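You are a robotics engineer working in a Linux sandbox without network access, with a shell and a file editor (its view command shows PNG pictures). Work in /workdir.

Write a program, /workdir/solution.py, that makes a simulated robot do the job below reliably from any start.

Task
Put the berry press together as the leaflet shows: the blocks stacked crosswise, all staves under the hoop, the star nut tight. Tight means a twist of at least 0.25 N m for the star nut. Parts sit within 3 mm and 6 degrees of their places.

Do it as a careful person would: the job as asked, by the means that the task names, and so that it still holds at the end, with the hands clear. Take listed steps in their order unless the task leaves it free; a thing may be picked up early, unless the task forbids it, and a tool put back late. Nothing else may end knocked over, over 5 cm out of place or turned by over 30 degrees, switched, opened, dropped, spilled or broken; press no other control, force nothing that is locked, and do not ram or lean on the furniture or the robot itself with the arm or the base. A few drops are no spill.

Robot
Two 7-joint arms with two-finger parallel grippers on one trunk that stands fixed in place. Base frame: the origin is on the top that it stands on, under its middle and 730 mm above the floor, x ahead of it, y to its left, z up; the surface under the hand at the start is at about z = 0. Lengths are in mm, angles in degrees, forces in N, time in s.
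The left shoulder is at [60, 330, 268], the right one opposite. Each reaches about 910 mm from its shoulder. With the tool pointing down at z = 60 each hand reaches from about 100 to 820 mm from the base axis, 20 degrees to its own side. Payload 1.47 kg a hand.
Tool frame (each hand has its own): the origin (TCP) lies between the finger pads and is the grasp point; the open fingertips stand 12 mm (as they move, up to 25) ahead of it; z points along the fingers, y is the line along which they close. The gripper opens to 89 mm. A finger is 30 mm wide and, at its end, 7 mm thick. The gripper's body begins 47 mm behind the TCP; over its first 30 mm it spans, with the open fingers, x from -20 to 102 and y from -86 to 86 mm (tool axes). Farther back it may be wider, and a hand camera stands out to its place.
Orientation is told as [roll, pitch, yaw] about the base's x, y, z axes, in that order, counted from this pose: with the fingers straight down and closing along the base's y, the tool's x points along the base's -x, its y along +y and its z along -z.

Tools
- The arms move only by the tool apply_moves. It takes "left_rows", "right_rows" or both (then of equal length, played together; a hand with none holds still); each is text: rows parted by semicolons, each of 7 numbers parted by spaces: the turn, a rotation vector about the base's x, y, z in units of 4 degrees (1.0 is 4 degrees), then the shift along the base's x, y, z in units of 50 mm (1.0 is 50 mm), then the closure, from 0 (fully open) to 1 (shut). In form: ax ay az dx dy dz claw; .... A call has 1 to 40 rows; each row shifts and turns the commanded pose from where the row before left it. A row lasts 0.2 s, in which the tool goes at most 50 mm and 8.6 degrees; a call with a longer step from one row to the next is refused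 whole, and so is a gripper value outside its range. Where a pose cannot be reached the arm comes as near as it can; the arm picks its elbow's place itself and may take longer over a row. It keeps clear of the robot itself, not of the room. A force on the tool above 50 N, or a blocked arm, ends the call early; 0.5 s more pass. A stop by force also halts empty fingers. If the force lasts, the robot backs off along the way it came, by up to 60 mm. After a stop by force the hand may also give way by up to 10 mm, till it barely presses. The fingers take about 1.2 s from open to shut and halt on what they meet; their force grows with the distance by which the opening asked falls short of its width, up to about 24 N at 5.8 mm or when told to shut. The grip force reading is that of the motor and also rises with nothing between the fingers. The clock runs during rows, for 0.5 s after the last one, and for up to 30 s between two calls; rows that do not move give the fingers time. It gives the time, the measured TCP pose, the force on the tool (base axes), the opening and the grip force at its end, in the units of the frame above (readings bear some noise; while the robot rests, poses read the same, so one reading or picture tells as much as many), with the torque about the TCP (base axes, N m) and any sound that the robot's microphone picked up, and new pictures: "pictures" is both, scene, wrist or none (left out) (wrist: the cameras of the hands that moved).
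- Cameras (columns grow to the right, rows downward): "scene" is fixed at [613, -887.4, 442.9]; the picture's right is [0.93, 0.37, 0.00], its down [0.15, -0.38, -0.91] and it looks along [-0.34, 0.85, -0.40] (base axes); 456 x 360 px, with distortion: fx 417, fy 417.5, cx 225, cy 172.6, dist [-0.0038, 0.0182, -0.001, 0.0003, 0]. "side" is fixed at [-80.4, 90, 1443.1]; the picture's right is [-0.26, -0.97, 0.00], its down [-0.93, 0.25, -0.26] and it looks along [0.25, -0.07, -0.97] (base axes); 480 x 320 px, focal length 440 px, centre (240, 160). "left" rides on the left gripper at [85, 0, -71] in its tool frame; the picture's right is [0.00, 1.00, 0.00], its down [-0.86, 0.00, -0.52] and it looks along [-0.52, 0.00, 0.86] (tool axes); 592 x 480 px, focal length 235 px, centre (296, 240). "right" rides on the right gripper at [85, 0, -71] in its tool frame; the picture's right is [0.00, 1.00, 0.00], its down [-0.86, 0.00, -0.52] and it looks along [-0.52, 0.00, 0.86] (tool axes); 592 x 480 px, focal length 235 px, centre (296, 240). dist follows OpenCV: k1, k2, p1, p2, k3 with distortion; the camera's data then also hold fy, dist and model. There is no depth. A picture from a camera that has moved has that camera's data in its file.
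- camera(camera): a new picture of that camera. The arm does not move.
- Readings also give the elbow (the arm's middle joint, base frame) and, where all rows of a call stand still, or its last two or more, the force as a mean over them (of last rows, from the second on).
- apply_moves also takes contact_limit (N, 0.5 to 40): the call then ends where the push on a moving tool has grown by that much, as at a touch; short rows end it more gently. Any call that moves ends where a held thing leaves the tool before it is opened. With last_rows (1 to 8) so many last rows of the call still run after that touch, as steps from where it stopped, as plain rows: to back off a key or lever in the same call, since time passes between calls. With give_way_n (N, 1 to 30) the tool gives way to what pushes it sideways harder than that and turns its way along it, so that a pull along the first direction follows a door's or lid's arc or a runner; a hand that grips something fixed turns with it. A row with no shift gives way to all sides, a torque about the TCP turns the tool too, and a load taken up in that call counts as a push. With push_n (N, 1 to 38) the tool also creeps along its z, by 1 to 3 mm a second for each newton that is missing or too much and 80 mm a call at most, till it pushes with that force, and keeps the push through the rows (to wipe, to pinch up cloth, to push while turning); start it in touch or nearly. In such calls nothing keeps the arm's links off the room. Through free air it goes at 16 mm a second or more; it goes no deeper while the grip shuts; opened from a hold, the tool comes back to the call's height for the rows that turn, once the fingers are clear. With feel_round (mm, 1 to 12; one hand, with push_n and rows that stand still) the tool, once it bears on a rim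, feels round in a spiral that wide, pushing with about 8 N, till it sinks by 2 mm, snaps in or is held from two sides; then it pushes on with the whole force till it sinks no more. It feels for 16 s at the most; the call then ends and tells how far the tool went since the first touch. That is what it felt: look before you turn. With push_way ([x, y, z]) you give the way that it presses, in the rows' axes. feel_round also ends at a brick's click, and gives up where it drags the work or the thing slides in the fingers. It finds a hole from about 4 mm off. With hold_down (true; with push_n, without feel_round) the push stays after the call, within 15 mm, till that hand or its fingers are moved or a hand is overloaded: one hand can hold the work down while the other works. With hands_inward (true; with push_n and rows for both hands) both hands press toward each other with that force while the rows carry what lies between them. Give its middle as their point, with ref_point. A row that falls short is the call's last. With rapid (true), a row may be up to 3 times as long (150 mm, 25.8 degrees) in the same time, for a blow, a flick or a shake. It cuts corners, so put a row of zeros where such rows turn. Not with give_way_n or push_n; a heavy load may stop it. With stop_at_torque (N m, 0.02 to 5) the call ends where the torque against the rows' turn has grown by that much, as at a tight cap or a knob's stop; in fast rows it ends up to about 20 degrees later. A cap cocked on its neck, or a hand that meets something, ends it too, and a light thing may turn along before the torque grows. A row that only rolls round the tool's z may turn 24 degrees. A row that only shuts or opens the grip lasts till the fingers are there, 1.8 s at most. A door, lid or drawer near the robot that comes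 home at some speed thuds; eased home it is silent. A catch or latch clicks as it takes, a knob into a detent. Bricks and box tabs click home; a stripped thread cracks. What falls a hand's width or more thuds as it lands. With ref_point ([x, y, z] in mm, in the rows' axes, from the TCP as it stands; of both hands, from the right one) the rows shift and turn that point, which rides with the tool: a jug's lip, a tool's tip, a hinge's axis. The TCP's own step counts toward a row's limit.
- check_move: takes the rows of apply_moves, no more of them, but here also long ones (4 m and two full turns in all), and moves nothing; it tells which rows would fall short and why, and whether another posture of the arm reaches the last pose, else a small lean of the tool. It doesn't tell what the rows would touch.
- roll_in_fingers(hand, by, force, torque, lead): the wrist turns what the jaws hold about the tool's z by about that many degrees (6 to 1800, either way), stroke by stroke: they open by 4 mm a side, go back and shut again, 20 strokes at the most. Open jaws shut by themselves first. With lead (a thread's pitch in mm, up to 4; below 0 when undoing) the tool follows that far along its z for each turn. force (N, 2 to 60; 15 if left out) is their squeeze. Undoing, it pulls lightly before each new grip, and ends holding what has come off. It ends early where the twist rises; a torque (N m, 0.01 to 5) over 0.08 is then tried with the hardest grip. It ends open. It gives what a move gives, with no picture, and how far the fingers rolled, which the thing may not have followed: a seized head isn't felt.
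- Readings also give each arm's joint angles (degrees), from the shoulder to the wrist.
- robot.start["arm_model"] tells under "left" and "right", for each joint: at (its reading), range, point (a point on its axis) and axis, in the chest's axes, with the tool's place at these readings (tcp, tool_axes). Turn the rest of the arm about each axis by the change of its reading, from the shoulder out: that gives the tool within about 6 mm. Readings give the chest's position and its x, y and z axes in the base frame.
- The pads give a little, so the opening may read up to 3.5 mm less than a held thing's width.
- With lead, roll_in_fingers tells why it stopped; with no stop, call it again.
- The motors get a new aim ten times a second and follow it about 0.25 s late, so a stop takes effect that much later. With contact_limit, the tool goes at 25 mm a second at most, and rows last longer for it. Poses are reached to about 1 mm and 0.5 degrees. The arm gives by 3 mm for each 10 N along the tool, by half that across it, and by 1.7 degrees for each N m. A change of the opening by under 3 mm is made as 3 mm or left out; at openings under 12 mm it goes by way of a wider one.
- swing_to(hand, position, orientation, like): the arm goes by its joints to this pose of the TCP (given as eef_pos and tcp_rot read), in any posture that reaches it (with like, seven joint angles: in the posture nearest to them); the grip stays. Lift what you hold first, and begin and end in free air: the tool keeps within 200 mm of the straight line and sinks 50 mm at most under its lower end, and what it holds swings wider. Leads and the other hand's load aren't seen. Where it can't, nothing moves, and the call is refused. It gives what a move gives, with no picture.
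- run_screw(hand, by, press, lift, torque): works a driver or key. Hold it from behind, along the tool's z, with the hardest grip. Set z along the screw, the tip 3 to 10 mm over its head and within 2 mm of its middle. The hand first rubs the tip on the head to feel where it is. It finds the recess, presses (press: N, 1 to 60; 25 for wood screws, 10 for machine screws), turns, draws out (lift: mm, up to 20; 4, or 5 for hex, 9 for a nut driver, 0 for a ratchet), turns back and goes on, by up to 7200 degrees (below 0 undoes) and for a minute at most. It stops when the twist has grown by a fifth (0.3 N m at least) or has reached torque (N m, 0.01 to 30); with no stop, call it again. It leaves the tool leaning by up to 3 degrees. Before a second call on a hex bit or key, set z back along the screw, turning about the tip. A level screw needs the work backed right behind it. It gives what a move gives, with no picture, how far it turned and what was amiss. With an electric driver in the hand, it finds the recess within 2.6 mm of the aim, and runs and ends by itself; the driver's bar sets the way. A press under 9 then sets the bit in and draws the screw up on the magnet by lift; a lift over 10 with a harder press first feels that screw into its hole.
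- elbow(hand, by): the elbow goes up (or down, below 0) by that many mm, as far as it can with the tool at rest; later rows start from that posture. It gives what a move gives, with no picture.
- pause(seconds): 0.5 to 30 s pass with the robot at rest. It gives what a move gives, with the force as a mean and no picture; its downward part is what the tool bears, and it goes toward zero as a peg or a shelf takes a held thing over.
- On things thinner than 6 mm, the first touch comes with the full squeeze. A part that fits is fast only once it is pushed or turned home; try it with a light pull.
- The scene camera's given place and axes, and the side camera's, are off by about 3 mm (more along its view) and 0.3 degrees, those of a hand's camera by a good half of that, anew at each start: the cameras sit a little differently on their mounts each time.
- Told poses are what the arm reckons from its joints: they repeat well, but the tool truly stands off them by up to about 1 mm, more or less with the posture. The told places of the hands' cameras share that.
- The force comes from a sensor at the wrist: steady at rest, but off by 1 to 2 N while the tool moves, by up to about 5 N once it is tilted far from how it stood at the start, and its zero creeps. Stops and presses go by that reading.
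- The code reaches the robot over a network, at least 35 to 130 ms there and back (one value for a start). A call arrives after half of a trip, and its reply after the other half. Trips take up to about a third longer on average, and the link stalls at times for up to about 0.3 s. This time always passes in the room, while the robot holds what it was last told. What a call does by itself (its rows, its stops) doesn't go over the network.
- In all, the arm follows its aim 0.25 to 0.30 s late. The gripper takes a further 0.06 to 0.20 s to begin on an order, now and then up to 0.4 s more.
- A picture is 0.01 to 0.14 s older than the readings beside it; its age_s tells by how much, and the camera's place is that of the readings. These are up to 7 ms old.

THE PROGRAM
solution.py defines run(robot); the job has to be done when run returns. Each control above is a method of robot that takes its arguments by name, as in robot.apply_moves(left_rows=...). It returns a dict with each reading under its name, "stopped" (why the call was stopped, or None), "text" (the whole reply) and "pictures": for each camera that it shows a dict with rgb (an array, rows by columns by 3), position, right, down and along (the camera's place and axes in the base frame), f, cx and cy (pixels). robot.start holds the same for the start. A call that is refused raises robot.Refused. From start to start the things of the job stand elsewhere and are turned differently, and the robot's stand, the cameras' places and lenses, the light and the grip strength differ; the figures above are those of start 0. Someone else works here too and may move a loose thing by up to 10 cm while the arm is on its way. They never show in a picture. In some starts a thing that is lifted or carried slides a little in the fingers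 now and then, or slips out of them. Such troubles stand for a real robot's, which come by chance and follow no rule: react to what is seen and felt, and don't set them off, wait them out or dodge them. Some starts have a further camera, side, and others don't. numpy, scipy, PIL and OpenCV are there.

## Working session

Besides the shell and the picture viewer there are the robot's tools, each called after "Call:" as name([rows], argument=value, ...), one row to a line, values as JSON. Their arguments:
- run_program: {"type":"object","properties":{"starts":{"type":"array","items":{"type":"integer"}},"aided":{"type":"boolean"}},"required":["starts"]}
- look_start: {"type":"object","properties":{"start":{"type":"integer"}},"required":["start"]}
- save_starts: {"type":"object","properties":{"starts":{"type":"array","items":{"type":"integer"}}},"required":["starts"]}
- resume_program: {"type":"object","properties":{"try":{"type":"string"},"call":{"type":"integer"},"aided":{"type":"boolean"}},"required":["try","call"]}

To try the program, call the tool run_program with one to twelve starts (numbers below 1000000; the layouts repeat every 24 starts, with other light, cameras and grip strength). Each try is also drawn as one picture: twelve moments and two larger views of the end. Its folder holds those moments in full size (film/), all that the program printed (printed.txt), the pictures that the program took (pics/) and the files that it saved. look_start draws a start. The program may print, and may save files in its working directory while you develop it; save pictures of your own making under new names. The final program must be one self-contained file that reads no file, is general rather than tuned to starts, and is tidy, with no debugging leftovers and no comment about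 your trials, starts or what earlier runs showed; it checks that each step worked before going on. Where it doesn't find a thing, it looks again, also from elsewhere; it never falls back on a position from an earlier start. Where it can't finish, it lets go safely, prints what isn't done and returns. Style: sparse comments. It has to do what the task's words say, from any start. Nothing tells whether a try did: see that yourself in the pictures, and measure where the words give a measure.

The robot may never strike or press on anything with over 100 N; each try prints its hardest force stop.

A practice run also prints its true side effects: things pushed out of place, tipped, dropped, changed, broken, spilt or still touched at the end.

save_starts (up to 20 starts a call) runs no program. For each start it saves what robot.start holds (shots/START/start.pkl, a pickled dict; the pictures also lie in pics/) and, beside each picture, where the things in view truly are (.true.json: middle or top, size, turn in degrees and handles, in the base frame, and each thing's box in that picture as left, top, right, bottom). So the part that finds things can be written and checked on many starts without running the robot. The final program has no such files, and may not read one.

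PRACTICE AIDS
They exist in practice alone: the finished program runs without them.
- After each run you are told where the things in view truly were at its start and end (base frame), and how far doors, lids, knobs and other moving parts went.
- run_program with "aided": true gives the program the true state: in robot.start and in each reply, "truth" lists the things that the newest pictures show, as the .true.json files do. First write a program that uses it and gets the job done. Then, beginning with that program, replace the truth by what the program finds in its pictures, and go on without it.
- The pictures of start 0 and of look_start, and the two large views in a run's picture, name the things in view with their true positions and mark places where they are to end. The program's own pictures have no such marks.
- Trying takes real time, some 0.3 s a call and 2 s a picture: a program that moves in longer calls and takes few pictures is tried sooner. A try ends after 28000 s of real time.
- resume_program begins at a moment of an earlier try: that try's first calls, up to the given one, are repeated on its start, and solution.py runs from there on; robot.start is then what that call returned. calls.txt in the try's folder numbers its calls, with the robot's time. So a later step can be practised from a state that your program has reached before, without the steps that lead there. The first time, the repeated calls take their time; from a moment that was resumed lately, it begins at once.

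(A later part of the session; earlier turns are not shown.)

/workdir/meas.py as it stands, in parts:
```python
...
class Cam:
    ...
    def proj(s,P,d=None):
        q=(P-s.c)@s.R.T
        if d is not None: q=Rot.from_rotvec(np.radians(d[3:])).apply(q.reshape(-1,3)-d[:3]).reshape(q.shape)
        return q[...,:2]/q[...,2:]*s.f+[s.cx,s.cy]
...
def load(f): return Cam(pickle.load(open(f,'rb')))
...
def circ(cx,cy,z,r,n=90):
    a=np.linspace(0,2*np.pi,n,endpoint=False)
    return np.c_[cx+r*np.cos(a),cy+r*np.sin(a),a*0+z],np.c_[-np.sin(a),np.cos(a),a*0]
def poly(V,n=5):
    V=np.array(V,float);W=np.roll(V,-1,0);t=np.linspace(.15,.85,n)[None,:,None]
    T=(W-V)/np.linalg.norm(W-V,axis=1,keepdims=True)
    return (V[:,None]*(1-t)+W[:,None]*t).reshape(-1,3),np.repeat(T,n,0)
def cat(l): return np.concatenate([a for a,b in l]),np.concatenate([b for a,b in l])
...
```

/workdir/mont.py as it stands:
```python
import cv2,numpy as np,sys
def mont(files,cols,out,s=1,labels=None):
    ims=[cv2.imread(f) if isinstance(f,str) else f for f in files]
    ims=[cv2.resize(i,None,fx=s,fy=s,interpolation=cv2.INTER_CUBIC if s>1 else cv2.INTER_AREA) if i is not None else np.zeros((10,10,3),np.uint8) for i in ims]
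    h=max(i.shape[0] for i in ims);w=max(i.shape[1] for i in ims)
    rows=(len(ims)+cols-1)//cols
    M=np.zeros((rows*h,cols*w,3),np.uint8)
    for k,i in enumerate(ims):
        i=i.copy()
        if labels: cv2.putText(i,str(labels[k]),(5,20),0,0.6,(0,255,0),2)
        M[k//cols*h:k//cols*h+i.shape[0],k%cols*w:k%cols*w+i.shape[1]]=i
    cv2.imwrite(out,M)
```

Call:
run_program(starts=[13,14,15,16,17,18,19,20,21,22,23])

```text
start 13: the program ran to its end; ended at 60 s after 24 calls; force stops 0; side effects: none; picture: runs/009_start13/film.png
truly, at the start (base frame, mm): round strainer middle [360.0, 160.0, 18.0], turned -90.0 degrees; half pressing plate middle [427.0, 406.0, 14.0], turned -180.0 degrees; half pressing plate middle [300.0, 293.0, 16.0], turned -94.0 degrees; press block middle [154.0, 246.0, 18.0], turned 160.0 degrees; press block middle [69.0, 101.0, 13.0], turned -140.0 degrees; press block middle [194.0, -259.0, 21.0], turned 22.0 degrees; press block middle [193.0, -345.0, 21.0], turned 8.0 degrees; red thrust disc middle [407.0, -210.0, 13.0], turned 32.0 degrees; basket stave middle [441.0, 98.0, 58.0], turned -159.0 degrees; basket stave middle [489.0, 5.0, 58.0], turned 95.0 degrees; basket stave middle [508.0, 382.0, 58.0], turned 128.0 degrees; basket stave middle [618.0, 197.0, 50.0], turned -177.0 degrees; basket stave middle [428.0, 260.0, 58.0], turned 168.0 degrees; basket stave middle [498.0, -239.0, 58.0], turned 73.0 degrees; basket stave middle [470.0, -239.0, 58.0], turned -90.0 degrees; basket stave middle [302.0, -276.0, 58.0], turned -118.0 degrees
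truly, at the end (base frame, mm): round strainer middle [360.0, 160.0, 18.0], turned -90.0 degrees; half pressing plate middle [427.0, 406.0, 14.0], turned -180.0 degrees; half pressing plate middle [300.0, 293.0, 16.0], turned -94.0 degrees; press block middle [154.0, 246.0, 18.0], turned 160.0 degrees; press block middle [69.0, 101.0, 13.0], turned -140.0 degrees; press block middle [194.0, -259.0, 21.0], turned 22.0 degrees; press block middle [193.0, -345.0, 21.0], turned 8.0 degrees; red thrust disc middle [407.0, -210.0, 13.0], turned 32.0 degrees; basket stave middle [441.0, 98.0, 58.0], turned -159.0 degrees; basket stave middle [489.0, 5.0, 58.0], turned 95.0 degrees; basket stave middle [508.0, 382.0, 58.0], turned 128.0 degrees; basket stave middle [618.0, 197.0, 50.0], turned -177.0 degrees; basket stave middle [428.0, 260.0, 58.0], turned 168.0 degrees; basket stave middle [498.0, -239.0, 58.0], turned 73.0 degrees; basket stave middle [470.0, -239.0, 58.0], turned -90.0 degrees; basket stave middle [302.0, -276.0, 58.0], turned -118.0 degrees
short left press [332.4, -18.0, 178.8]
short left press [331.7, -17.2, 177.6]

start 14: the program ran to its end; ended at 62 s after 24 calls; force stops 0; side effects: none; picture: runs/009_start14/film.png
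truly, at the start (base frame, mm): round strainer middle [360.0, 110.0, 18.0], turned -90.0 degrees; half pressing plate middle [391.0, 260.0, 16.0], turned -90.0 degrees; half pressing plate middle [295.0, 309.0, 16.0], turned -72.0 degrees; press block middle [158.0, 283.0, 18.0], turned -120.0 degrees; press block middle [162.0, 2.0, 18.0], turned 147.0 degrees; press block middle [113.0, -155.0, 13.0], turned 23.0 degrees; press block middle [191.0, -372.0, 21.0], turned 176.0 degrees; red thrust disc middle [419.0, -270.0, 13.0], turned -82.0 degrees; basket stave middle [553.0, 9.0, 35.0], turned 25.0 degrees; basket stave middle [540.0, 86.0, 50.0], turned -87.0 degrees; basket stave middle [504.0, 186.0, 58.0], turned 37.0 degrees; basket stave middle [514.0, 351.0, 50.0], turned 149.0 degrees; basket stave middle [545.0, 265.0, 50.0], turned 99.0 degrees; basket stave middle [464.0, -2.0, 58.0], turned -97.0 degrees; basket stave middle [560.0, -284.0, 16.0], turned 9.0 degrees; basket stave middle [503.0, -327.0, 58.0], turned 64.0 degrees
truly, at the end (base frame, mm): round strainer middle [360.0, 110.0, 18.0], turned -90.0 degrees; half pressing plate middle [391.0, 260.0, 16.0], turned -90.0 degrees; half pressing plate middle [295.0, 309.0, 16.0], turned -72.0 degrees; press block middle [158.0, 283.0, 18.0], turned -120.0 degrees; press block middle [162.0, 2.0, 18.0], turned 147.0 degrees; press block middle [113.0, -155.0, 13.0], turned 23.0 degrees; press block middle [191.0, -372.0, 21.0], turned 176.0 degrees; red thrust disc middle [419.0, -270.0, 13.0], turned -82.0 degrees; basket stave middle [553.0, 9.0, 35.0], turned 25.0 degrees; basket stave middle [540.0, 86.0, 50.0], turned -87.0 degrees; basket stave middle [504.0, 186.0, 58.0], turned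 37.0 degrees; basket stave middle [514.0, 351.0, 50.0], turned 149.0 degrees; basket stave middle [545.0, 265.0, 50.0], turned 99.0 degrees; basket stave middle [464.0, -2.0, 58.0], turned -97.0 degrees; basket stave middle [560.0, -284.0, 16.0], turned 9.0 degrees; basket stave middle [503.0, -327.0, 58.0], turned 64.0 degrees
short left press [330.7, -68.6, 178.7]
short left press [330.7, -68.4, 179.4]

start 15: the program ran to its end; ended at 61 s after 24 calls; force stops 0; side effects: none; picture: runs/009_start15/film.png
truly, at the start (base frame, mm): round strainer middle [360.0, 210.0, 18.0], turned -90.0 degrees; half pressing plate middle [391.0, 360.0, 16.0], turned -90.0 degrees; half pressing plate middle [317.0, 410.0, 16.0], turned -95.0 degrees; press block middle [217.0, 435.0, 21.0], turned -61.0 degrees; press block middle [152.0, 25.0, 17.0], turned -44.0 degrees; press block middle [153.0, -202.0, 18.0], turned 26.0 degrees; press block middle [37.0, -176.0, 13.0], turned 79.0 degrees; red thrust disc middle [390.0, -145.0, 13.0], turned -90.0 degrees; basket stave middle [554.0, -74.0, 33.0], turned -88.0 degrees; basket stave middle [470.0, 239.0, 58.0], turned -90.0 degrees; basket stave middle [401.0, 435.0, 58.0], turned 173.0 degrees; basket stave middle [573.0, 306.0, 16.0], turned -30.0 degrees; basket stave middle [499.0, 375.0, 58.0], turned -64.0 degrees; basket stave middle [467.0, 120.0, 58.0], turned 19.0 degrees; basket stave middle [561.0, -167.0, 34.0], turned -87.0 degrees; basket stave middle [274.0, -96.0, 58.0], turned -23.0 degrees
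truly, at the end (base frame, mm): round strainer middle [360.0, 210.0, 18.0], turned -90.0 degrees; half pressing plate middle [391.0, 360.0, 16.0], turned -90.0 degrees; half pressing plate middle [317.0, 410.0, 16.0], turned -95.0 degrees; press block middle [217.0, 435.0, 21.0], turned -61.0 degrees; press block middle [152.0, 25.0, 17.0], turned -44.0 degrees; press block middle [153.0, -202.0, 18.0], turned 26.0 degrees; press block middle [37.0, -176.0, 13.0], turned 79.0 degrees; red thrust disc middle [390.0, -145.0, 13.0], turned -90.0 degrees; basket stave middle [554.0, -74.0, 33.0], turned -88.0 degrees; basket stave middle [470.0, 239.0, 58.0], turned -90.0 degrees; basket stave middle [401.0, 435.0, 58.0], turned 173.0 degrees; basket stave middle [573.0, 306.0, 16.0], turned -30.0 degrees; basket stave middle [499.0, 375.0, 58.0], turned -64.0 degrees; basket stave middle [467.0, 120.0, 58.0], turned 19.0 degrees; basket stave middle [561.0, -167.0, 34.0], turned -87.0 degrees; basket stave middle [274.0, -96.0, 58.0], turned -23.0 degrees
short left press [330.5, 32.0, 180.2]
short left press [330.5, 32.0, 180.2]

start 16: the program ran to its end; ended at 62 s after 24 calls; force stops 0; side effects: none; picture: runs/009_start16/film.png
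truly, at the start (base frame, mm): round strainer middle [360.0, 110.0, 18.0], turned -90.0 degrees; half pressing plate middle [399.0, 297.0, 16.0], turned -122.0 degrees; half pressing plate middle [306.0, 260.0, 16.0], turned -90.0 degrees; press block middle [193.0, 293.0, 21.0], turned -157.0 degrees; press block middle [157.0, -34.0, 11.0], turned 85.0 degrees; press block middle [105.0, -97.0, 13.0], turned 117.0 degrees; press block middle [198.0, -387.0, 21.0], turned -158.0 degrees; red thrust disc middle [390.0, -245.0, 13.0], turned -90.0 degrees; basket stave middle [493.0, 22.0, 58.0], turned -159.0 degrees; basket stave middle [559.0, 58.0, 24.0], turned -111.0 degrees; basket stave middle [535.0, 222.0, 50.0], turned -78.0 degrees; basket stave middle [364.0, 205.0, 58.0], turned 173.0 degrees; basket stave middle [587.0, 311.0, 6.0], turned -99.0 degrees; basket stave middle [555.0, -160.0, 6.0], turned -22.0 degrees; basket stave middle [530.0, -46.0, 50.0], turned -106.0 degrees; basket stave middle [446.0, -350.0, 58.0], turned -89.0 degrees
truly, at the end (base frame, mm): round strainer middle [360.0, 110.0, 18.0], turned -90.0 degrees; half pressing plate middle [399.0, 297.0, 16.0], turned -122.0 degrees; half pressing plate middle [306.0, 260.0, 16.0], turned -90.0 degrees; press block middle [193.0, 293.0, 21.0], turned -157.0 degrees; press block middle [157.0, -34.0, 11.0], turned 85.0 degrees; press block middle [105.0, -97.0, 13.0], turned 117.0 degrees; press block middle [198.0, -387.0, 21.0], turned -158.0 degrees; red thrust disc middle [390.0, -245.0, 13.0], turned -90.0 degrees; basket stave middle [493.0, 22.0, 58.0], turned -159.0 degrees; basket stave middle [559.0, 58.0, 24.0], turned -111.0 degrees; basket stave middle [535.0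, 222.0, 50.0], turned -78.0 degrees; basket stave middle [364.0, 205.0, 58.0], turned 173.0 degrees; basket stave middle [587.0, 311.0, 6.0], turned -99.0 degrees; basket stave middle [555.0, -160.0, 6.0], turned -22.0 degrees; basket stave middle [530.0, -46.0, 50.0], turned -106.0 degrees; basket stave middle [446.0, -350.0, 58.0], turned -89.0 degrees
short left press [333.0, -67.8, 179.1]
short left press [333.0, -67.7, 179.5]

start 17: the program ran to its end; ended at 62 s after 24 calls; force stops 0; side effects: none; picture: runs/009_start17/film.png
truly, at the start (base frame, mm): round strainer middle [398.0, 102.0, 18.0], turned -101.0 degrees; half pressing plate middle [391.0, 260.0, 16.0], turned -90.0 degrees; half pressing plate middle [298.0, 340.0, 16.0], turned 17.0 degrees; press block middle [170.0, 225.0, 19.0], turned -151.0 degrees; press block middle [150.0, 44.0, 11.0], turned -103.0 degrees; press block middle [161.0, -169.0, 18.0], turned 144.0 degrees; press block middle [146.0, -393.0, 17.0], turned -150.0 degrees; red thrust disc middle [490.0, -98.0, 13.0], turned 172.0 degrees; basket stave middle [498.0, 90.0, 58.0], turned 88.0 degrees; basket stave middle [506.0, 31.0, 58.0], turned -8.0 degrees; basket stave middle [412.0, 341.0, 58.0], turned 53.0 degrees; basket stave middle [530.0, 273.0, 50.0], turned -56.0 degrees; basket stave middle [545.0, 211.0, 50.0], turned 95.0 degrees; basket stave middle [554.0, -5.0, 33.0], turned -178.0 degrees; basket stave middle [559.0, -202.0, 21.0], turned 91.0 degrees; basket stave middle [470.0, -343.0, 58.0], turned -90.0 degrees
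truly, at the end (base frame, mm): round strainer middle [398.0, 102.0, 18.0], turned -101.0 degrees; half pressing plate middle [391.0, 260.0, 16.0], turned -90.0 degrees; half pressing plate middle [298.0, 340.0, 16.0], turned 17.0 degrees; press block middle [170.0, 225.0, 19.0], turned -151.0 degrees; press block middle [150.0, 44.0, 11.0], turned -103.0 degrees; press block middle [161.0, -169.0, 18.0], turned 144.0 degrees; press block middle [146.0, -393.0, 17.0], turned -150.0 degrees; red thrust disc middle [490.0, -98.0, 13.0], turned 172.0 degrees; basket stave middle [498.0, 90.0, 58.0], turned 88.0 degrees; basket stave middle [506.0, 31.0, 58.0], turned -8.0 degrees; basket stave middle [412.0, 341.0, 58.0], turned 53.0 degrees; basket stave middle [530.0, 273.0, 50.0], turned -56.0 degrees; basket stave middle [545.0, 211.0, 50.0], turned 95.0 degrees; basket stave middle [554.0, -5.0, 33.0], turned -178.0 degrees; basket stave middle [559.0, -202.0, 21.0], turned 91.0 degrees; basket stave middle [470.0, -343.0, 58.0], turned -90.0 degrees
short left press [332.5, -68.1, 179.3]
short left press [332.5, -68.0, 179.3]

start 18: the program ran to its end; ended at 62 s after 24 calls; force stops 0; side effects: none; picture: runs/009_start18/film.png
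truly, at the start (base frame, mm): round strainer middle [379.0, 136.0, 18.0], turned 92.0 degrees; half pressing plate middle [391.0, 260.0, 16.0], turned -90.0 degrees; half pressing plate middle [244.0, 151.0, 16.0], turned -73.0 degrees; press block middle [89.0, 172.0, 13.0], turned -81.0 degrees; press block middle [155.0, -172.0, 11.0], turned -82.0 degrees; press block middle [153.0, -279.0, 18.0], turned -170.0 degrees; press block middle [194.0, -409.0, 21.0], turned 45.0 degrees; red thrust disc middle [390.0, -245.0, 13.0], turned -90.0 degrees; basket stave middle [538.0, -59.0, 50.0], turned 92.0 degrees; basket stave middle [528.0, 41.0, 50.0], turned 75.0 degrees; basket stave middle [540.0, 338.0, 50.0], turned -41.0 degrees; basket stave middle [544.0, 225.0, 50.0], turned 19.0 degrees; basket stave middle [570.0, 188.0, 6.0], turned -86.0 degrees; basket stave middle [460.0, -192.0, 58.0], turned -5.0 degrees; basket stave middle [553.0, -130.0, 32.0], turned 89.0 degrees; basket stave middle [507.0, -473.0, 58.0], turned -63.0 degrees
truly, at the end (base frame, mm): round strainer middle [379.0, 136.0, 18.0], turned 92.0 degrees; half pressing plate middle [391.0, 260.0, 16.0], turned -90.0 degrees; half pressing plate middle [244.0, 151.0, 16.0], turned -73.0 degrees; press block middle [89.0, 172.0, 13.0], turned -81.0 degrees; press block middle [155.0, -172.0, 11.0], turned -82.0 degrees; press block middle [153.0, -279.0, 18.0], turned -170.0 degrees; press block middle [194.0, -409.0, 21.0], turned 45.0 degrees; red thrust disc middle [390.0, -245.0, 13.0], turned -90.0 degrees; basket stave middle [538.0, -59.0, 50.0], turned 92.0 degrees; basket stave middle [528.0, 41.0, 50.0], turned 75.0 degrees; basket stave middle [540.0, 338.0, 50.0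], turned -41.0 degrees; basket stave middle [544.0, 225.0, 50.0], turned 19.0 degrees; basket stave middle [570.0, 188.0, 6.0], turned -86.0 degrees; basket stave middle [460.0, -192.0, 58.0], turned -5.0 degrees; basket stave middle [553.0, -130.0, 32.0], turned 89.0 degrees; basket stave middle [507.0, -473.0, 58.0], turned -63.0 degrees
short left press [332.3, -68.1, 178.7]
short left press [332.2, -68.0, 179.0]

start 19: the program ran to its end; ended at 63 s after 24 calls; force stops 0; side effects: none; picture: runs/009_start19/film.png
truly, at the start (base frame, mm): round strainer middle [338.0, 213.0, 18.0], turned 111.0 degrees; half pressing plate middle [377.0, 460.0, 13.0], turned -179.0 degrees; half pressing plate middle [264.0, 377.0, 16.0], turned 81.0 degrees; press block middle [149.0, 410.0, 17.0], turned 159.0 degrees; press block middle [155.0, 13.0, 17.0], turned 54.0 degrees; press block middle [153.0, 123.0, 18.0], turned 22.0 degrees; press block middle [209.0, -280.0, 21.0], turned 155.0 degrees; red thrust disc middle [404.0, -159.0, 13.0], turned -172.0 degrees; basket stave middle [486.0, -8.0, 58.0], turned -108.0 degrees; basket stave middle [494.0, 196.0, 58.0], turned -86.0 degrees; basket stave middle [536.0, 298.0, 50.0], turned 81.0 degrees; basket stave middle [498.0, 405.0, 58.0], turned -109.0 degrees; basket stave middle [385.0, 410.0, 58.0], turned 11.0 degrees; basket stave middle [554.0, 130.0, 30.0], turned 92.0 degrees; basket stave middle [497.0, -56.0, 58.0], turned 41.0 degrees; basket stave middle [580.0, -299.0, 6.0], turned -81.0 degrees
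truly, at the end (base frame, mm): round strainer middle [338.0, 213.0, 18.0], turned 111.0 degrees; half pressing plate middle [377.0, 460.0, 13.0], turned -179.0 degrees; half pressing plate middle [264.0, 377.0, 16.0], turned 81.0 degrees; press block middle [149.0, 410.0, 17.0], turned 159.0 degrees; press block middle [155.0, 13.0, 17.0], turned 54.0 degrees; press block middle [153.0, 123.0, 18.0], turned 22.0 degrees; press block middle [209.0, -280.0, 21.0], turned 155.0 degrees; red thrust disc middle [404.0, -159.0, 13.0], turned -172.0 degrees; basket stave middle [486.0, -8.0, 58.0], turned -108.0 degrees; basket stave middle [494.0, 196.0, 58.0], turned -86.0 degrees; basket stave middle [536.0, 298.0, 50.0], turned 81.0 degrees; basket stave middle [498.0, 405.0, 58.0], turned -109.0 degrees; basket stave middle [385.0, 410.0, 58.0], turned 11.0 degrees; basket stave middle [554.0, 130.0, 30.0], turned 92.0 degrees; basket stave middle [497.0, -56.0, 58.0], turned 41.0 degrees; basket stave middle [580.0, -299.0, 6.0], turned -81.0 degrees
short left press [330.9, 31.5, 180.7]
short left press [329.8, 32.1, 180.0]

start 20: the program ran to its end; ended at 59 s after 24 calls; force stops 0; side effects: none; picture: runs/009_start20/film.png
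truly, at the start (base frame, mm): round strainer middle [360.0, 110.0, 18.0], turned -90.0 degrees; half pressing plate middle [391.0, 260.0, 16.0], turned -90.0 degrees; half pressing plate middle [306.0, 260.0, 16.0], turned -90.0 degrees; press block middle [194.0, 316.0, 21.0], turned -71.0 degrees; press block middle [166.0, 108.0, 19.0], turned -129.0 degrees; press block middle [73.0, -161.0, 13.0], turned 116.0 degrees; press block middle [177.0, -376.0, 21.0], turned -48.0 degrees; red thrust disc middle [395.0, -221.0, 13.0], turned 100.0 degrees; basket stave middle [477.0, -29.0, 58.0], turned -72.0 degrees; basket stave middle [508.0, 18.0, 58.0], turned 46.0 degrees; basket stave middle [494.0, 184.0, 58.0], turned 86.0 degrees; basket stave middle [544.0, 158.0, 50.0], turned -16.0 degrees; basket stave middle [542.0, 218.0, 50.0], turned -19.0 degrees; basket stave middle [496.0, -164.0, 58.0], turned 59.0 degrees; basket stave middle [499.0, -110.0, 58.0], turned 158.0 degrees; basket stave middle [502.0, -446.0, 58.0], turned -77.0 degrees
truly, at the end (base frame, mm): round strainer middle [360.0, 110.0, 18.0], turned -90.0 degrees; half pressing plate middle [391.0, 260.0, 16.0], turned -90.0 degrees; half pressing plate middle [306.0, 260.0, 16.0], turned -90.0 degrees; press block middle [194.0, 316.0, 21.0], turned -71.0 degrees; press block middle [166.0, 108.0, 19.0], turned -129.0 degrees; press block middle [73.0, -161.0, 13.0], turned 116.0 degrees; press block middle [177.0, -376.0, 21.0], turned -48.0 degrees; red thrust disc middle [395.0, -221.0, 13.0], turned 100.0 degrees; basket stave middle [477.0, -29.0, 58.0], turned -72.0 degrees; basket stave middle [508.0, 18.0, 58.0], turned 46.0 degrees; basket stave middle [494.0, 184.0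, 58.0], turned 86.0 degrees; basket stave middle [544.0, 158.0, 50.0], turned -16.0 degrees; basket stave middle [542.0, 218.0, 50.0], turned -19.0 degrees; basket stave middle [496.0, -164.0, 58.0], turned 59.0 degrees; basket stave middle [499.0, -110.0, 58.0], turned 158.0 degrees; basket stave middle [502.0, -446.0, 58.0], turned -77.0 degrees
short left press [332.1, -67.8, 179.8]
short left press [333.0, -66.8, 178.8]

start 21: the program ran to its end; ended at 61 s after 24 calls; force stops 0; side effects: none; picture: runs/009_start21/film.png
truly, at the start (base frame, mm): round strainer middle [362.0, 223.0, 18.0], turned 104.0 degrees; half pressing plate middle [391.0, 360.0, 16.0], turned -90.0 degrees; half pressing plate middle [295.0, 415.0, 16.0], turned -121.0 degrees; press block middle [154.0, 288.0, 11.0], turned 95.0 degrees; press block middle [169.0, 158.0, 19.0], turned 113.0 degrees; press block middle [171.0, -207.0, 20.0], turned 155.0 degrees; press block middle [161.0, -292.0, 18.0], turned 141.0 degrees; red thrust disc middle [390.0, -145.0, 13.0], turned -90.0 degrees; basket stave middle [465.0, 95.0, 58.0], turned -116.0 degrees; basket stave middle [556.0, 72.0, 6.0], turned -20.0 degrees; basket stave middle [484.0, 442.0, 58.0], turned -166.0 degrees; basket stave middle [384.0, 441.0, 58.0], turned -36.0 degrees; basket stave middle [496.0, 266.0, 58.0], turned -78.0 degrees; basket stave middle [474.0, 10.0, 58.0], turned 21.0 degrees; basket stave middle [485.0, -34.0, 58.0], turned 128.0 degrees; basket stave middle [506.0, -207.0, 58.0], turned 33.0 degrees
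truly, at the end (base frame, mm): round strainer middle [362.0, 223.0, 18.0], turned 104.0 degrees; half pressing plate middle [391.0, 360.0, 16.0], turned -90.0 degrees; half pressing plate middle [295.0, 415.0, 16.0], turned -121.0 degrees; press block middle [154.0, 288.0, 11.0], turned 95.0 degrees; press block middle [169.0, 158.0, 19.0], turned 113.0 degrees; press block middle [171.0, -207.0, 20.0], turned 155.0 degrees; press block middle [161.0, -292.0, 18.0], turned 141.0 degrees; red thrust disc middle [390.0, -145.0, 13.0], turned -90.0 degrees; basket stave middle [465.0, 95.0, 58.0], turned -116.0 degrees; basket stave middle [556.0, 72.0, 6.0], turned -20.0 degrees; basket stave middle [484.0, 442.0, 58.0], turned -166.0 degrees; basket stave middle [384.0, 441.0, 58.0], turned -36.0 degrees; basket stave middle [496.0, 266.0, 58.0], turned -78.0 degrees; basket stave middle [474.0, 10.0, 58.0], turned 21.0 degrees; basket stave middle [485.0, -34.0, 58.0], turned 128.0 degrees; basket stave middle [506.0, -207.0, 58.0], turned 33.0 degrees
short left press [330.4, 31.6, 180.5]
short left press [330.1, 31.7, 180.0]

start 22: the program ran to its end; ended at 62 s after 24 calls; force stops 0; side effects: none; picture: runs/009_start22/film.png
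truly, at the start (base frame, mm): round strainer middle [392.0, 100.0, 18.0], turned -87.0 degrees; half pressing plate middle [391.0, 260.0, 16.0], turned -90.0 degrees; half pressing plate middle [267.0, 127.0, 16.0], turned -160.0 degrees; press block middle [90.0, 225.0, 13.0], turned -102.0 degrees; press block middle [183.0, -76.0, 21.0], turned 105.0 degrees; press block middle [77.0, -154.0, 13.0], turned 105.0 degrees; press block middle [153.0, -371.0, 11.0], turned -85.0 degrees; red thrust disc middle [390.0, -245.0, 13.0], turned -90.0 degrees; basket stave middle [498.0, -75.0, 58.0], turned -123.0 degrees; basket stave middle [559.0, 52.0, 45.0], turned -174.0 degrees; basket stave middle [576.0, 274.0, 6.0], turned 58.0 degrees; basket stave middle [527.0, 183.0, 50.0], turned 15.0 degrees; basket stave middle [439.0, 228.0, 58.0], turned -105.0 degrees; basket stave middle [488.0, -151.0, 58.0], turned 58.0 degrees; basket stave middle [558.0, -208.0, 23.0], turned -88.0 degrees; basket stave middle [211.0, -473.0, 58.0], turned -171.0 degrees
truly, at the end (base frame, mm): round strainer middle [392.0, 100.0, 18.0], turned -87.0 degrees; half pressing plate middle [391.0, 260.0, 16.0], turned -90.0 degrees; half pressing plate middle [267.0, 127.0, 16.0], turned -160.0 degrees; press block middle [90.0, 225.0, 13.0], turned -102.0 degrees; press block middle [183.0, -76.0, 21.0], turned 105.0 degrees; press block middle [77.0, -154.0, 13.0], turned 105.0 degrees; press block middle [153.0, -371.0, 11.0], turned -85.0 degrees; red thrust disc middle [390.0, -245.0, 13.0], turned -90.0 degrees; basket stave middle [498.0, -75.0, 58.0], turned -123.0 degrees; basket stave middle [559.0, 52.0, 45.0], turned -174.0 degrees; basket stave middle [439.0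, 228.0, 58.0], turned -105.0 degrees; basket stave middle [488.0, -151.0, 58.0], turned 58.0 degrees; basket stave middle [558.0, -208.0, 23.0], turned -88.0 degrees; basket stave middle [211.0, -473.0, 58.0], turned -171.0 degrees; basket stave middle [569.0, -478.0, 6.0], turned 87.0 degrees; basket stave middle [495.0, -428.0, 58.0], turned -85.0 degrees
short left press [332.7, -68.3, 178.9]
short left press [332.5, -68.3, 178.7]

start 23: the program ran to its end; ended at 66 s after 24 calls; force stops 0; side effects: none; picture: runs/009_start23/film.png
truly, at the start (base frame, mm): round strainer middle [310.0, 260.0, 18.0], turned -90.0 degrees; half pressing plate middle [341.0, 410.0, 16.0], turned -90.0 degrees; half pressing plate middle [207.0, 462.0, 16.0], turned 60.0 degrees; press block middle [172.0, 351.0, 21.0], turned -80.0 degrees; press block middle [100.0, 127.0, 17.0], turned -57.0 degrees; press block middle [143.0, -210.0, 21.0], turned 173.0 degrees; press block middle [19.0, -244.0, 13.0], turned 158.0 degrees; red thrust disc middle [340.0, -95.0, 13.0], turned -90.0 degrees; basket stave middle [475.0, 177.0, 50.0], turned 81.0 degrees; basket stave middle [435.0, 120.0, 58.0], turned -168.0 degrees; basket stave middle [286.0, 514.0, 50.0], turned 57.0 degrees; basket stave middle [429.0, 513.0, 50.0], turned 63.0 degrees; basket stave middle [492.0, 434.0, 50.0], turned -160.0 degrees; basket stave middle [508.0, -70.0, 23.0], turned 4.0 degrees; basket stave middle [426.0, 69.0, 58.0], turned 21.0 degrees; basket stave middle [420.0, -193.0, 58.0], turned -90.0 degrees
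truly, at the end (base frame, mm): round strainer middle [310.0, 260.0, 18.0], turned -90.0 degrees; half pressing plate middle [341.0, 410.0, 16.0], turned -90.0 degrees; half pressing plate middle [207.0, 462.0, 16.0], turned 60.0 degrees; press block middle [172.0, 351.0, 21.0], turned -80.0 degrees; press block middle [100.0, 127.0, 17.0], turned -57.0 degrees; press block middle [143.0, -210.0, 21.0], turned 173.0 degrees; press block middle [19.0, -244.0, 13.0], turned 158.0 degrees; red thrust disc middle [340.0, -95.0, 13.0], turned -90.0 degrees; basket stave middle [475.0, 177.0, 50.0], turned 81.0 degrees; basket stave middle [435.0, 120.0, 58.0], turned -168.0 degrees; basket stave middle [286.0, 514.0, 50.0], turned 57.0 degrees; basket stave middle [429.0, 513.0, 50.0], turned 63.0 degrees; basket stave middle [492.0, 434.0, 50.0], turned -160.0 degrees; basket stave middle [508.0, -70.0, 23.0], turned 4.0 degrees; basket stave middle [426.0, 69.0, 58.0], turned 21.0 degrees; basket stave middle [420.0, -193.0, 58.0], turned -90.0 degrees
```

```bash
cd /workdir; ls data; df -h . | tail -1
python3 - <<'E'
import pickle,sys
sys.path.insert(0,'.')
from mont import *
D=pickle.load(open('data/6.pkl','rb'))
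S=[p for p in D if p['tag']=='survey']
mont([p['rgb'][:420,:,::-1] for p in (S[0],S[4],S[5],S[8],S[9],S[12],S[13],S[14],S[15])],3,'v/a.png',1)
E
```

```text
0.pkl
1.pkl
10.pkl
11.pkl
12.pkl
13.pkl
14.pkl
15.pkl
16.pkl
17.pkl
18.pkl
19.pkl
2.pkl
20.pkl
21.pkl
22.pkl
23.pkl
3.pkl
4.pkl
5.pkl
6.pkl
7.pkl
8.pkl
9.pkl
/dev/vda        252G  2.7G   79G   4% /
```

View /workdir/v/a.png

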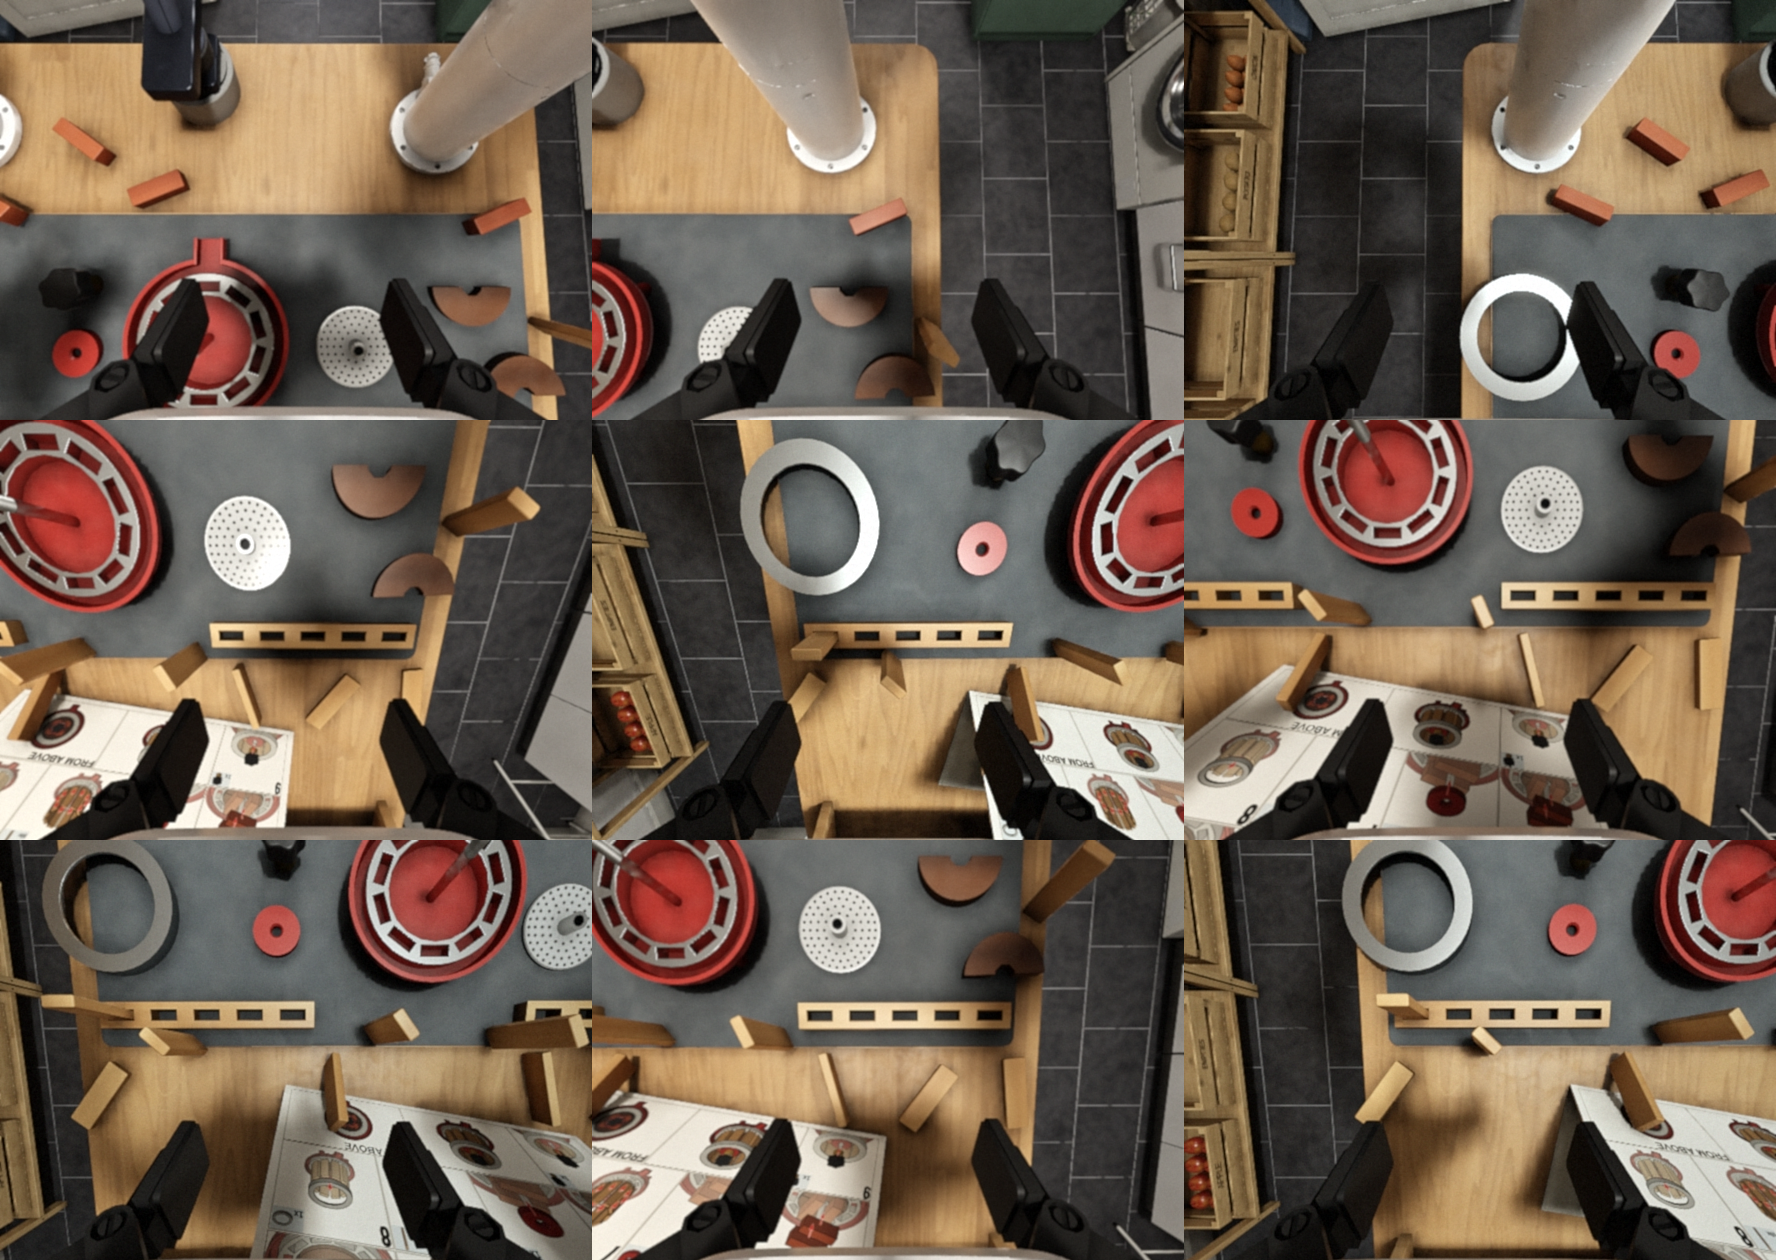

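```bash
cd /workdir; mkdir -p src; cat > src/a_base.py <<'E'
"""Assembles the berry press as its leaflet shows, guided by the hand cameras and the wrist force."""
import itertools

import cv2
import numpy as np
from scipy.spatial.transform import Rotation

HANDS = ('left', 'right')
EX, EY, EZ = np.eye(3)
DOWN = np.diag([-1.0, 1.0, -1.0])


class Trouble(Exception):
    """A step did not work out."""


# ---------------------------------------------------------------- geometry

def vec(*values):
    return np.array(values, float)


def norm(v):
    return np.linalg.norm(v, axis=-1)


def unit(v):
    return v / (norm(v)[..., None] + 1e-12)


def turn(axis, degrees):
    return Rotation.from_rotvec(unit(np.asarray(axis, float)) * np.radians(degrees)).as_matrix()


def rotvec(R):
    return Rotation.from_matrix(R).as_rotvec(degrees=True)


def from_rotvec(degrees):
    return Rotation.from_rotvec(degrees, degrees=True).as_matrix()


def angle(a, b):
    return np.degrees(np.arccos(np.clip(unit(a) @ unit(b), -1, 1)))


def heading(v):
    return np.degrees(np.arctan2(v[1], v[0]))


def polar(radius, degrees, z=0.0):
    a = np.radians(degrees)
    return np.stack(np.broadcast_arrays(radius * np.cos(a), radius * np.sin(a), z), -1)


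class Pose:
    def __init__(self, t=(0, 0, 0), R=np.eye(3)):
        self.t = np.array(t, float)
        self.R = np.array(R, float)

    def __call__(self, points):
        return np.asarray(points, float) @ self.R.T + self.t

    def __matmul__(self, other):
        return Pose(self(other.t), self.R @ other.R)

    def local(self, points):
        return (np.asarray(points, float) - self.t) @ self.R

    def inv(self):
        return Pose(-self.t @ self.R, self.R.T)

    def shifted(self, by):
        return Pose(self.t + by, self.R)

    def turned(self, R, about):
        return Pose(about + R @ (self.t - about), R @ self.R)

    def toward(self, other, share):
        step = from_rotvec(rotvec(other.R @ self.R.T) * share)
        return Pose(self.t + (other.t - self.t) * share, step @ self.R)

    def gap(self, other):
        return norm(other.t - self.t), norm(rotvec(other.R @ self.R.T))


def flat(x, y, z, yaw=0.0):
    return Pose((x, y, z), turn(EZ, yaw))


def hand_down(yaw, pitch=0.0):
    return turn(EZ, yaw) @ turn(EY, pitch) @ DOWN


def box_distance(points, half):
    d = np.abs(points) - half
    return norm(np.maximum(d, 0)) + np.minimum(d.max(-1), 0)
E
cat > dev.py <<'E'
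import sys,glob,pickle,types,time
import numpy as np, cv2
np.set_printoptions(precision=2,suppress=True,linewidth=170)
def build():
    return '\n\n'.join(open(f).read() for f in sorted(glob.glob('/workdir/src/*.py')))
def load():
    m=types.ModuleType('sol'); src=build(); open('/workdir/_built.py','w').write(src); exec(compile(src,'/workdir/_built.py','exec'),m.__dict__); sys.modules['sol']=m; return m
OFF={6:(0,100),8:(0,100),9:(-50,150),10:(-50,50),13:(0,50),15:(0,100),19:(0,100),21:(0,100),23:(-50,150)}
def off(i): return np.array([*OFF.get(i%24,(0,0)),0.])
def data(i): return pickle.load(open(f'/workdir/data/{i}.pkl','rb'))
E
cat > m3.py <<'E'
# offline bundle: press dims + mounts
from dev import *
import meas
from meas import *
def find(c,P,T,w,d=None):
    uv=c.proj(P,d); t=c.proj(P+T*.1,d)-uv; t/=np.linalg.norm(t,axis=1,keepdims=True); n=t[:,::-1]*[1,-1]
    s=np.arange(-w-.5,w+.6,.25)
    pr=0
    for k in(-1,0,1):
        g=((uv+k*t)[:,None]+s[None,:,None]*n[:,None]).astype(np.float32)
        pr=pr+cv2.remap(c.im,g[...,0],g[...,1],cv2.INTER_CUBIC)/3
    G=np.linalg.norm(pr[:,4:]-pr[:,:-4],axis=2); k=G.argmax(1); ok=(k>0)&(k<G.shape[1]-1)&(G.max(1)>6)
    k=np.clip(k,1,G.shape[1]-2); i=np.arange(len(k)); a,b,e=G[i,k-1],G[i,k],G[i,k+1]; sub=np.clip(.5*(a-e)/(a-2*b+e-1e-9),-.5,.5)
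    ok&=(uv[:,0]>3)&(uv[:,0]<588)&(uv[:,1]>3)&((uv[:,1]<275)|((uv[:,1]<400)&(abs(uv[:,0]-296)<78)))
    return uv+(s[2:-2][k]+sub*.25)[:,None]*n,n,ok
meas.find=find
def mk(p):
    c=Cam(p); c.im=cv2.GaussianBlur(c.rgb.astype(np.float32),(0,0),.6); c.hand=p['hand']; c.tag=p['tag']; return c
def model(x,c=None):
    cx,cy,yaw,z,r0,r1,hw,ro,ri,zr,rr,rri=x
    L=[circ(cx,cy,z,ro,60),circ(cx,cy,z,ri,40),circ(cx,cy,zr,rr,60),circ(cx,cy,zr,rri,60)]
    for k in range(10):
        a=np.radians(yaw+36*k);u=np.array([np.cos(a),np.sin(a),0]);v=np.array([-np.sin(a),np.cos(a),0]);o=np.array([cx,cy,z])
        L.append(poly([o+r0*u-hw*v,o+r1*u-hw*v,o+r1*u+hw*v,o+r0*u+hw*v],3))
    return cat(L)
def bundle(i):
    C=[mk(p) for p in data(i)]; o=off(i)
    x=np.r_[340+o[0],-73+o[1],0,52,57,70,16,79,53.6,50,97,91.4,np.zeros(12)]
    C=[c for c in C if np.hypot(*(c.c-[x[0],x[1],0])[:2])<260]
    D=lambda x,c: x[12:18] if c.hand=='left' else x[18:]
    x0=x.copy()
    for it,w in enumerate((4,3,2.5,2,1.5,1.5,1.5)):
        obs=[find(c,*model(x[:12]),w,D(x,c)) for c in C]
        def res(x):
            P=model(x[:12])[0]
            r=np.concatenate([(((c.proj(P,D(x,c))-m)*n).sum(1))[ok] for c,(m,n,ok) in zip(C,obs)])
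            return r
        r=res(x); J=np.array([(res(x+1e-3*e)-r)/1e-3 for e in np.eye(24)]).T
        W=1/(1+(r/(.3*w))**2); pr=np.r_[0,0,1,0,np.ones(8)*(1e4 if it<3 else 0),np.tile([.25,.25,.25,25,25,25],2)]
        x=x-np.linalg.solve(J.T@(J*W[:,None])+np.diag(pr),J.T@(W*r)+pr*(x-x0))
    return x,np.median(abs(r))
if __name__=='__main__':
    X=[]
    for i in range(24):
        x,r=bundle(i); X.append(x); y=x.copy(); y[:2]-=off(i)[:2]
        print(i,y[:4],y[12:],round(r,2))
    X=np.array(X); np.save('bundle.npy',X); print(X.mean(0),X.std(0),sep='\n')
E
time python3 m3.py
```

```text
0 [340.72 -74.86  -0.05  50.57] [ 1.    1.09  0.99  0.39 -0.02 -0.21  0.42  0.59 -1.25 -0.02  0.12  0.09] 0.2
1 [339.85 -74.49  -0.01  50.8 ] [ 0.16 -1.08  1.09  0.    0.09 -0.15  0.6   1.53 -2.87 -0.12  0.23 -0.1 ] 0.18
2 [339.77 -73.48   0.17  50.92] [-1.22 -1.74  1.92  0.12 -0.33  0.12 -0.01 -0.14  2.29  0.29  0.01  0.1 ] 0.27
3 [340.2  -74.99   0.07  50.64] [ 1.36  0.85 -3.3   0.17 -0.15  0.5  -0.04 -1.23 -0.52  0.18  0.07  0.19] 0.23
4 [339.44 -74.57  -0.06  50.48] [-1.18  0.42 -3.85 -0.16 -0.04 -0.06  0.52  0.15 -0.39  0.06 -0.12 -0.2 ] 0.27
5 [339.69 -75.43  -0.12  50.16] [-1.89  1.12 -1.27 -0.24  0.33 -0.29  0.86 -0.53 -1.16 -0.09  0.35 -0.33] 0.23
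6 [339.44 -74.89   0.01  50.27] [-0.24  0.81 -2.83 -0.27 -0.07 -0.16  0.79 -1.72 -0.7   0.32  0.11  0.05] 0.31
7 [340.06 -74.45  -0.03  51.32] [-1.49 -1.94  4.27 -0.05  0.02 -0.14 -0.32  0.73  1.41  0.02  0.06  0.04] 0.22
8 [339.6  -74.94   0.17  50.22] [-1.64 -0.58  1.32 -0.07  0.03  0.14 -0.18 -0.95  0.28  0.17  0.23  0.13] 0.18
9 [339.97 -73.78   0.13  51.49] [-1.14  0.49  3.67  0.    0.12 -0.34 -2.53 -1.25 -0.58 -0.22 -0.57 -0.44] 0.24
10 [340.17 -75.77   0.09  51.1 ] [-0.89 -1.21 -1.01  0.03 -0.22 -0.02 -1.2   1.06  0.14 -0.04  0.19  0.11] 0.18
11 [339.6  -76.36  -0.    51.42] [ 0.29  0.75 -1.29 -0.21  0.11 -0.07 -2.77  1.89 -1.47 -0.21  0.2  -0.2 ] 0.27
12 [339.87 -73.63   0.01  50.46] [-0.37 -0.82  0.59  0.11 -0.24 -0.12 -0.25 -3.65  0.24  0.13  0.05  0.01] 0.25
13 [340.05 -74.23  -0.07  50.43] [-0.85 -1.37  2.14 -0.13  0.01 -0.19 -1.44  0.55 -2.86 -0.37 -0.05  0.12] 0.25
14 [340.15 -74.81  -0.08  51.66] [ 1.88  1.17  3.66 -0.31 -0.03  0.1  -2.42  1.19  4.77  0.05 -0.11  0.08] 0.24
15 [341.04 -75.08   0.1   51.32] [ 1.11  0.53 -4.81  0.   -0.    0.02 -0.68 -0.   -1.17 -0.23 -0.   -0.03] 0.22
16 [340.49 -75.09   0.11  51.  ] [ 0.25 -0.15 -4.08  0.21 -0.06  0.31  0.03  1.15 -1.55 -0.29 -0.05  0.3 ] 0.21
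17 [339.42 -74.4   -0.08  50.49] [-3.54  3.31  0.33 -0.38 -0.08 -0.7  -1.   -0.64 -0.38  0.17  0.18  0.  ] 0.28
18 [340.36 -74.96   0.03  50.49] [ 0.84 -1.6  -2.1   0.01 -0.15 -0.08 -1.   -1.86  3.47  0.02  0.2  -0.02] 0.25
19 [340.26 -76.14   0.03  52.04] [ 0.13  1.59 -1.    0.03 -0.11 -0.16 -2.3   1.27 -1.64 -0.08  0.02  0.13] 0.22
20 [339.14 -75.04   0.05  50.72] [-0.03  1.68 -1.12 -0.12 -0.02 -0.13 -1.4   2.03 -1.99 -0.02 -0.07 -0.13] 0.2
21 [340.01 -75.41   0.03  51.3 ] [-0.07 -0.7  -0.68 -0.01  0.07  0.13  0.45 -0.45 -1.22  0.01  0.01 -0.09] 0.2
22 [339.76 -74.77  -0.01  50.69] [-1.67 -0.26  1.29 -0.13  0.38  0.03 -0.53 -0.21  0.71  0.04  0.02 -0.11] 0.22
23 [339.9  -75.21   0.13  51.11] [-0.2  -0.61 -3.38  0.19 -0.03  0.2  -1.22  0.86 -1.97 -0.28 -0.11  0.3 ] 0.21
[333.71 -37.37   0.03  50.88  57.73  70.36  15.91  79.08  53.96  49.23  97.2   91.67  -0.39   0.07  -0.39  -0.03  -0.02  -0.05  -0.65   0.02  -0.35  -0.02   0.04   0.  ]
[16.52 52.45  0.08  0.49  0.13  0.13  0.11  0.14  0.12  0.5   0.14  0.11  1.2   1.27  2.52  0.18  0.16  0.23  1.07  1.32  1.81  0.18  0.18  0.18]
real	0m11.920s
user	0m20.609s
sys	0m0.820s
```

```bash
cd /workdir
cat > m4.py <<'E'
from m3 import *
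from mont import mont
X=np.load('bundle.npy')
def cams(i):
    C=[mk(p) for p in data(i)]
    for c in C:
        d=X[i][12:18] if c.hand=='left' else X[i][18:]
        c.c=c.c+d[:3]@c.R; c.R=Rot.from_rotvec(np.radians(d[3:])).as_matrix()@c.R
    return C
def comp(C,x0,x1,y0,y1,z,res):
    Xg,Yg=np.meshgrid(np.arange(x0,x1,res),np.arange(y0,y1,res),indexing='ij'); P=np.stack([Xg,Yg,Xg*0+z],-1); L=[]
    for c in C:
        uv=c.proj(P).astype(np.float32); ok=(uv[...,0]>1)&(uv[...,0]<590)&(uv[...,1]>1)&((uv[...,1]<275)|((uv[...,1]<400)&(abs(uv[...,0]-296)<78)))&((P-c.c)@c.R[2]>0)
        im=cv2.remap(c.rgb,uv[...,0],uv[...,1],cv2.INTER_CUBIC).astype(np.float32); im[~ok]=np.nan; L.append(im)
    return np.nan_to_num(np.nanmean(L,0)).astype(np.uint8)[...,::-1].copy()
if __name__=='__main__':
    import warnings; warnings.simplefilter('ignore')
    C=cams(12)
    im=comp([c for c in C if c.tag=='survey'],100,850,-600,450,8,1/1.3)
    for x in range(100,850,50):
        for y in range(-600,450,50): cv2.circle(im,(int((y+600)*1.3),int((x-100)*1.3)),2,(0,255,0) if x%100 or y%100 else (255,0,0),-1)
    cv2.imwrite('v/a.png',im)
E
python3 m4.py
```

```text
(no output)
```

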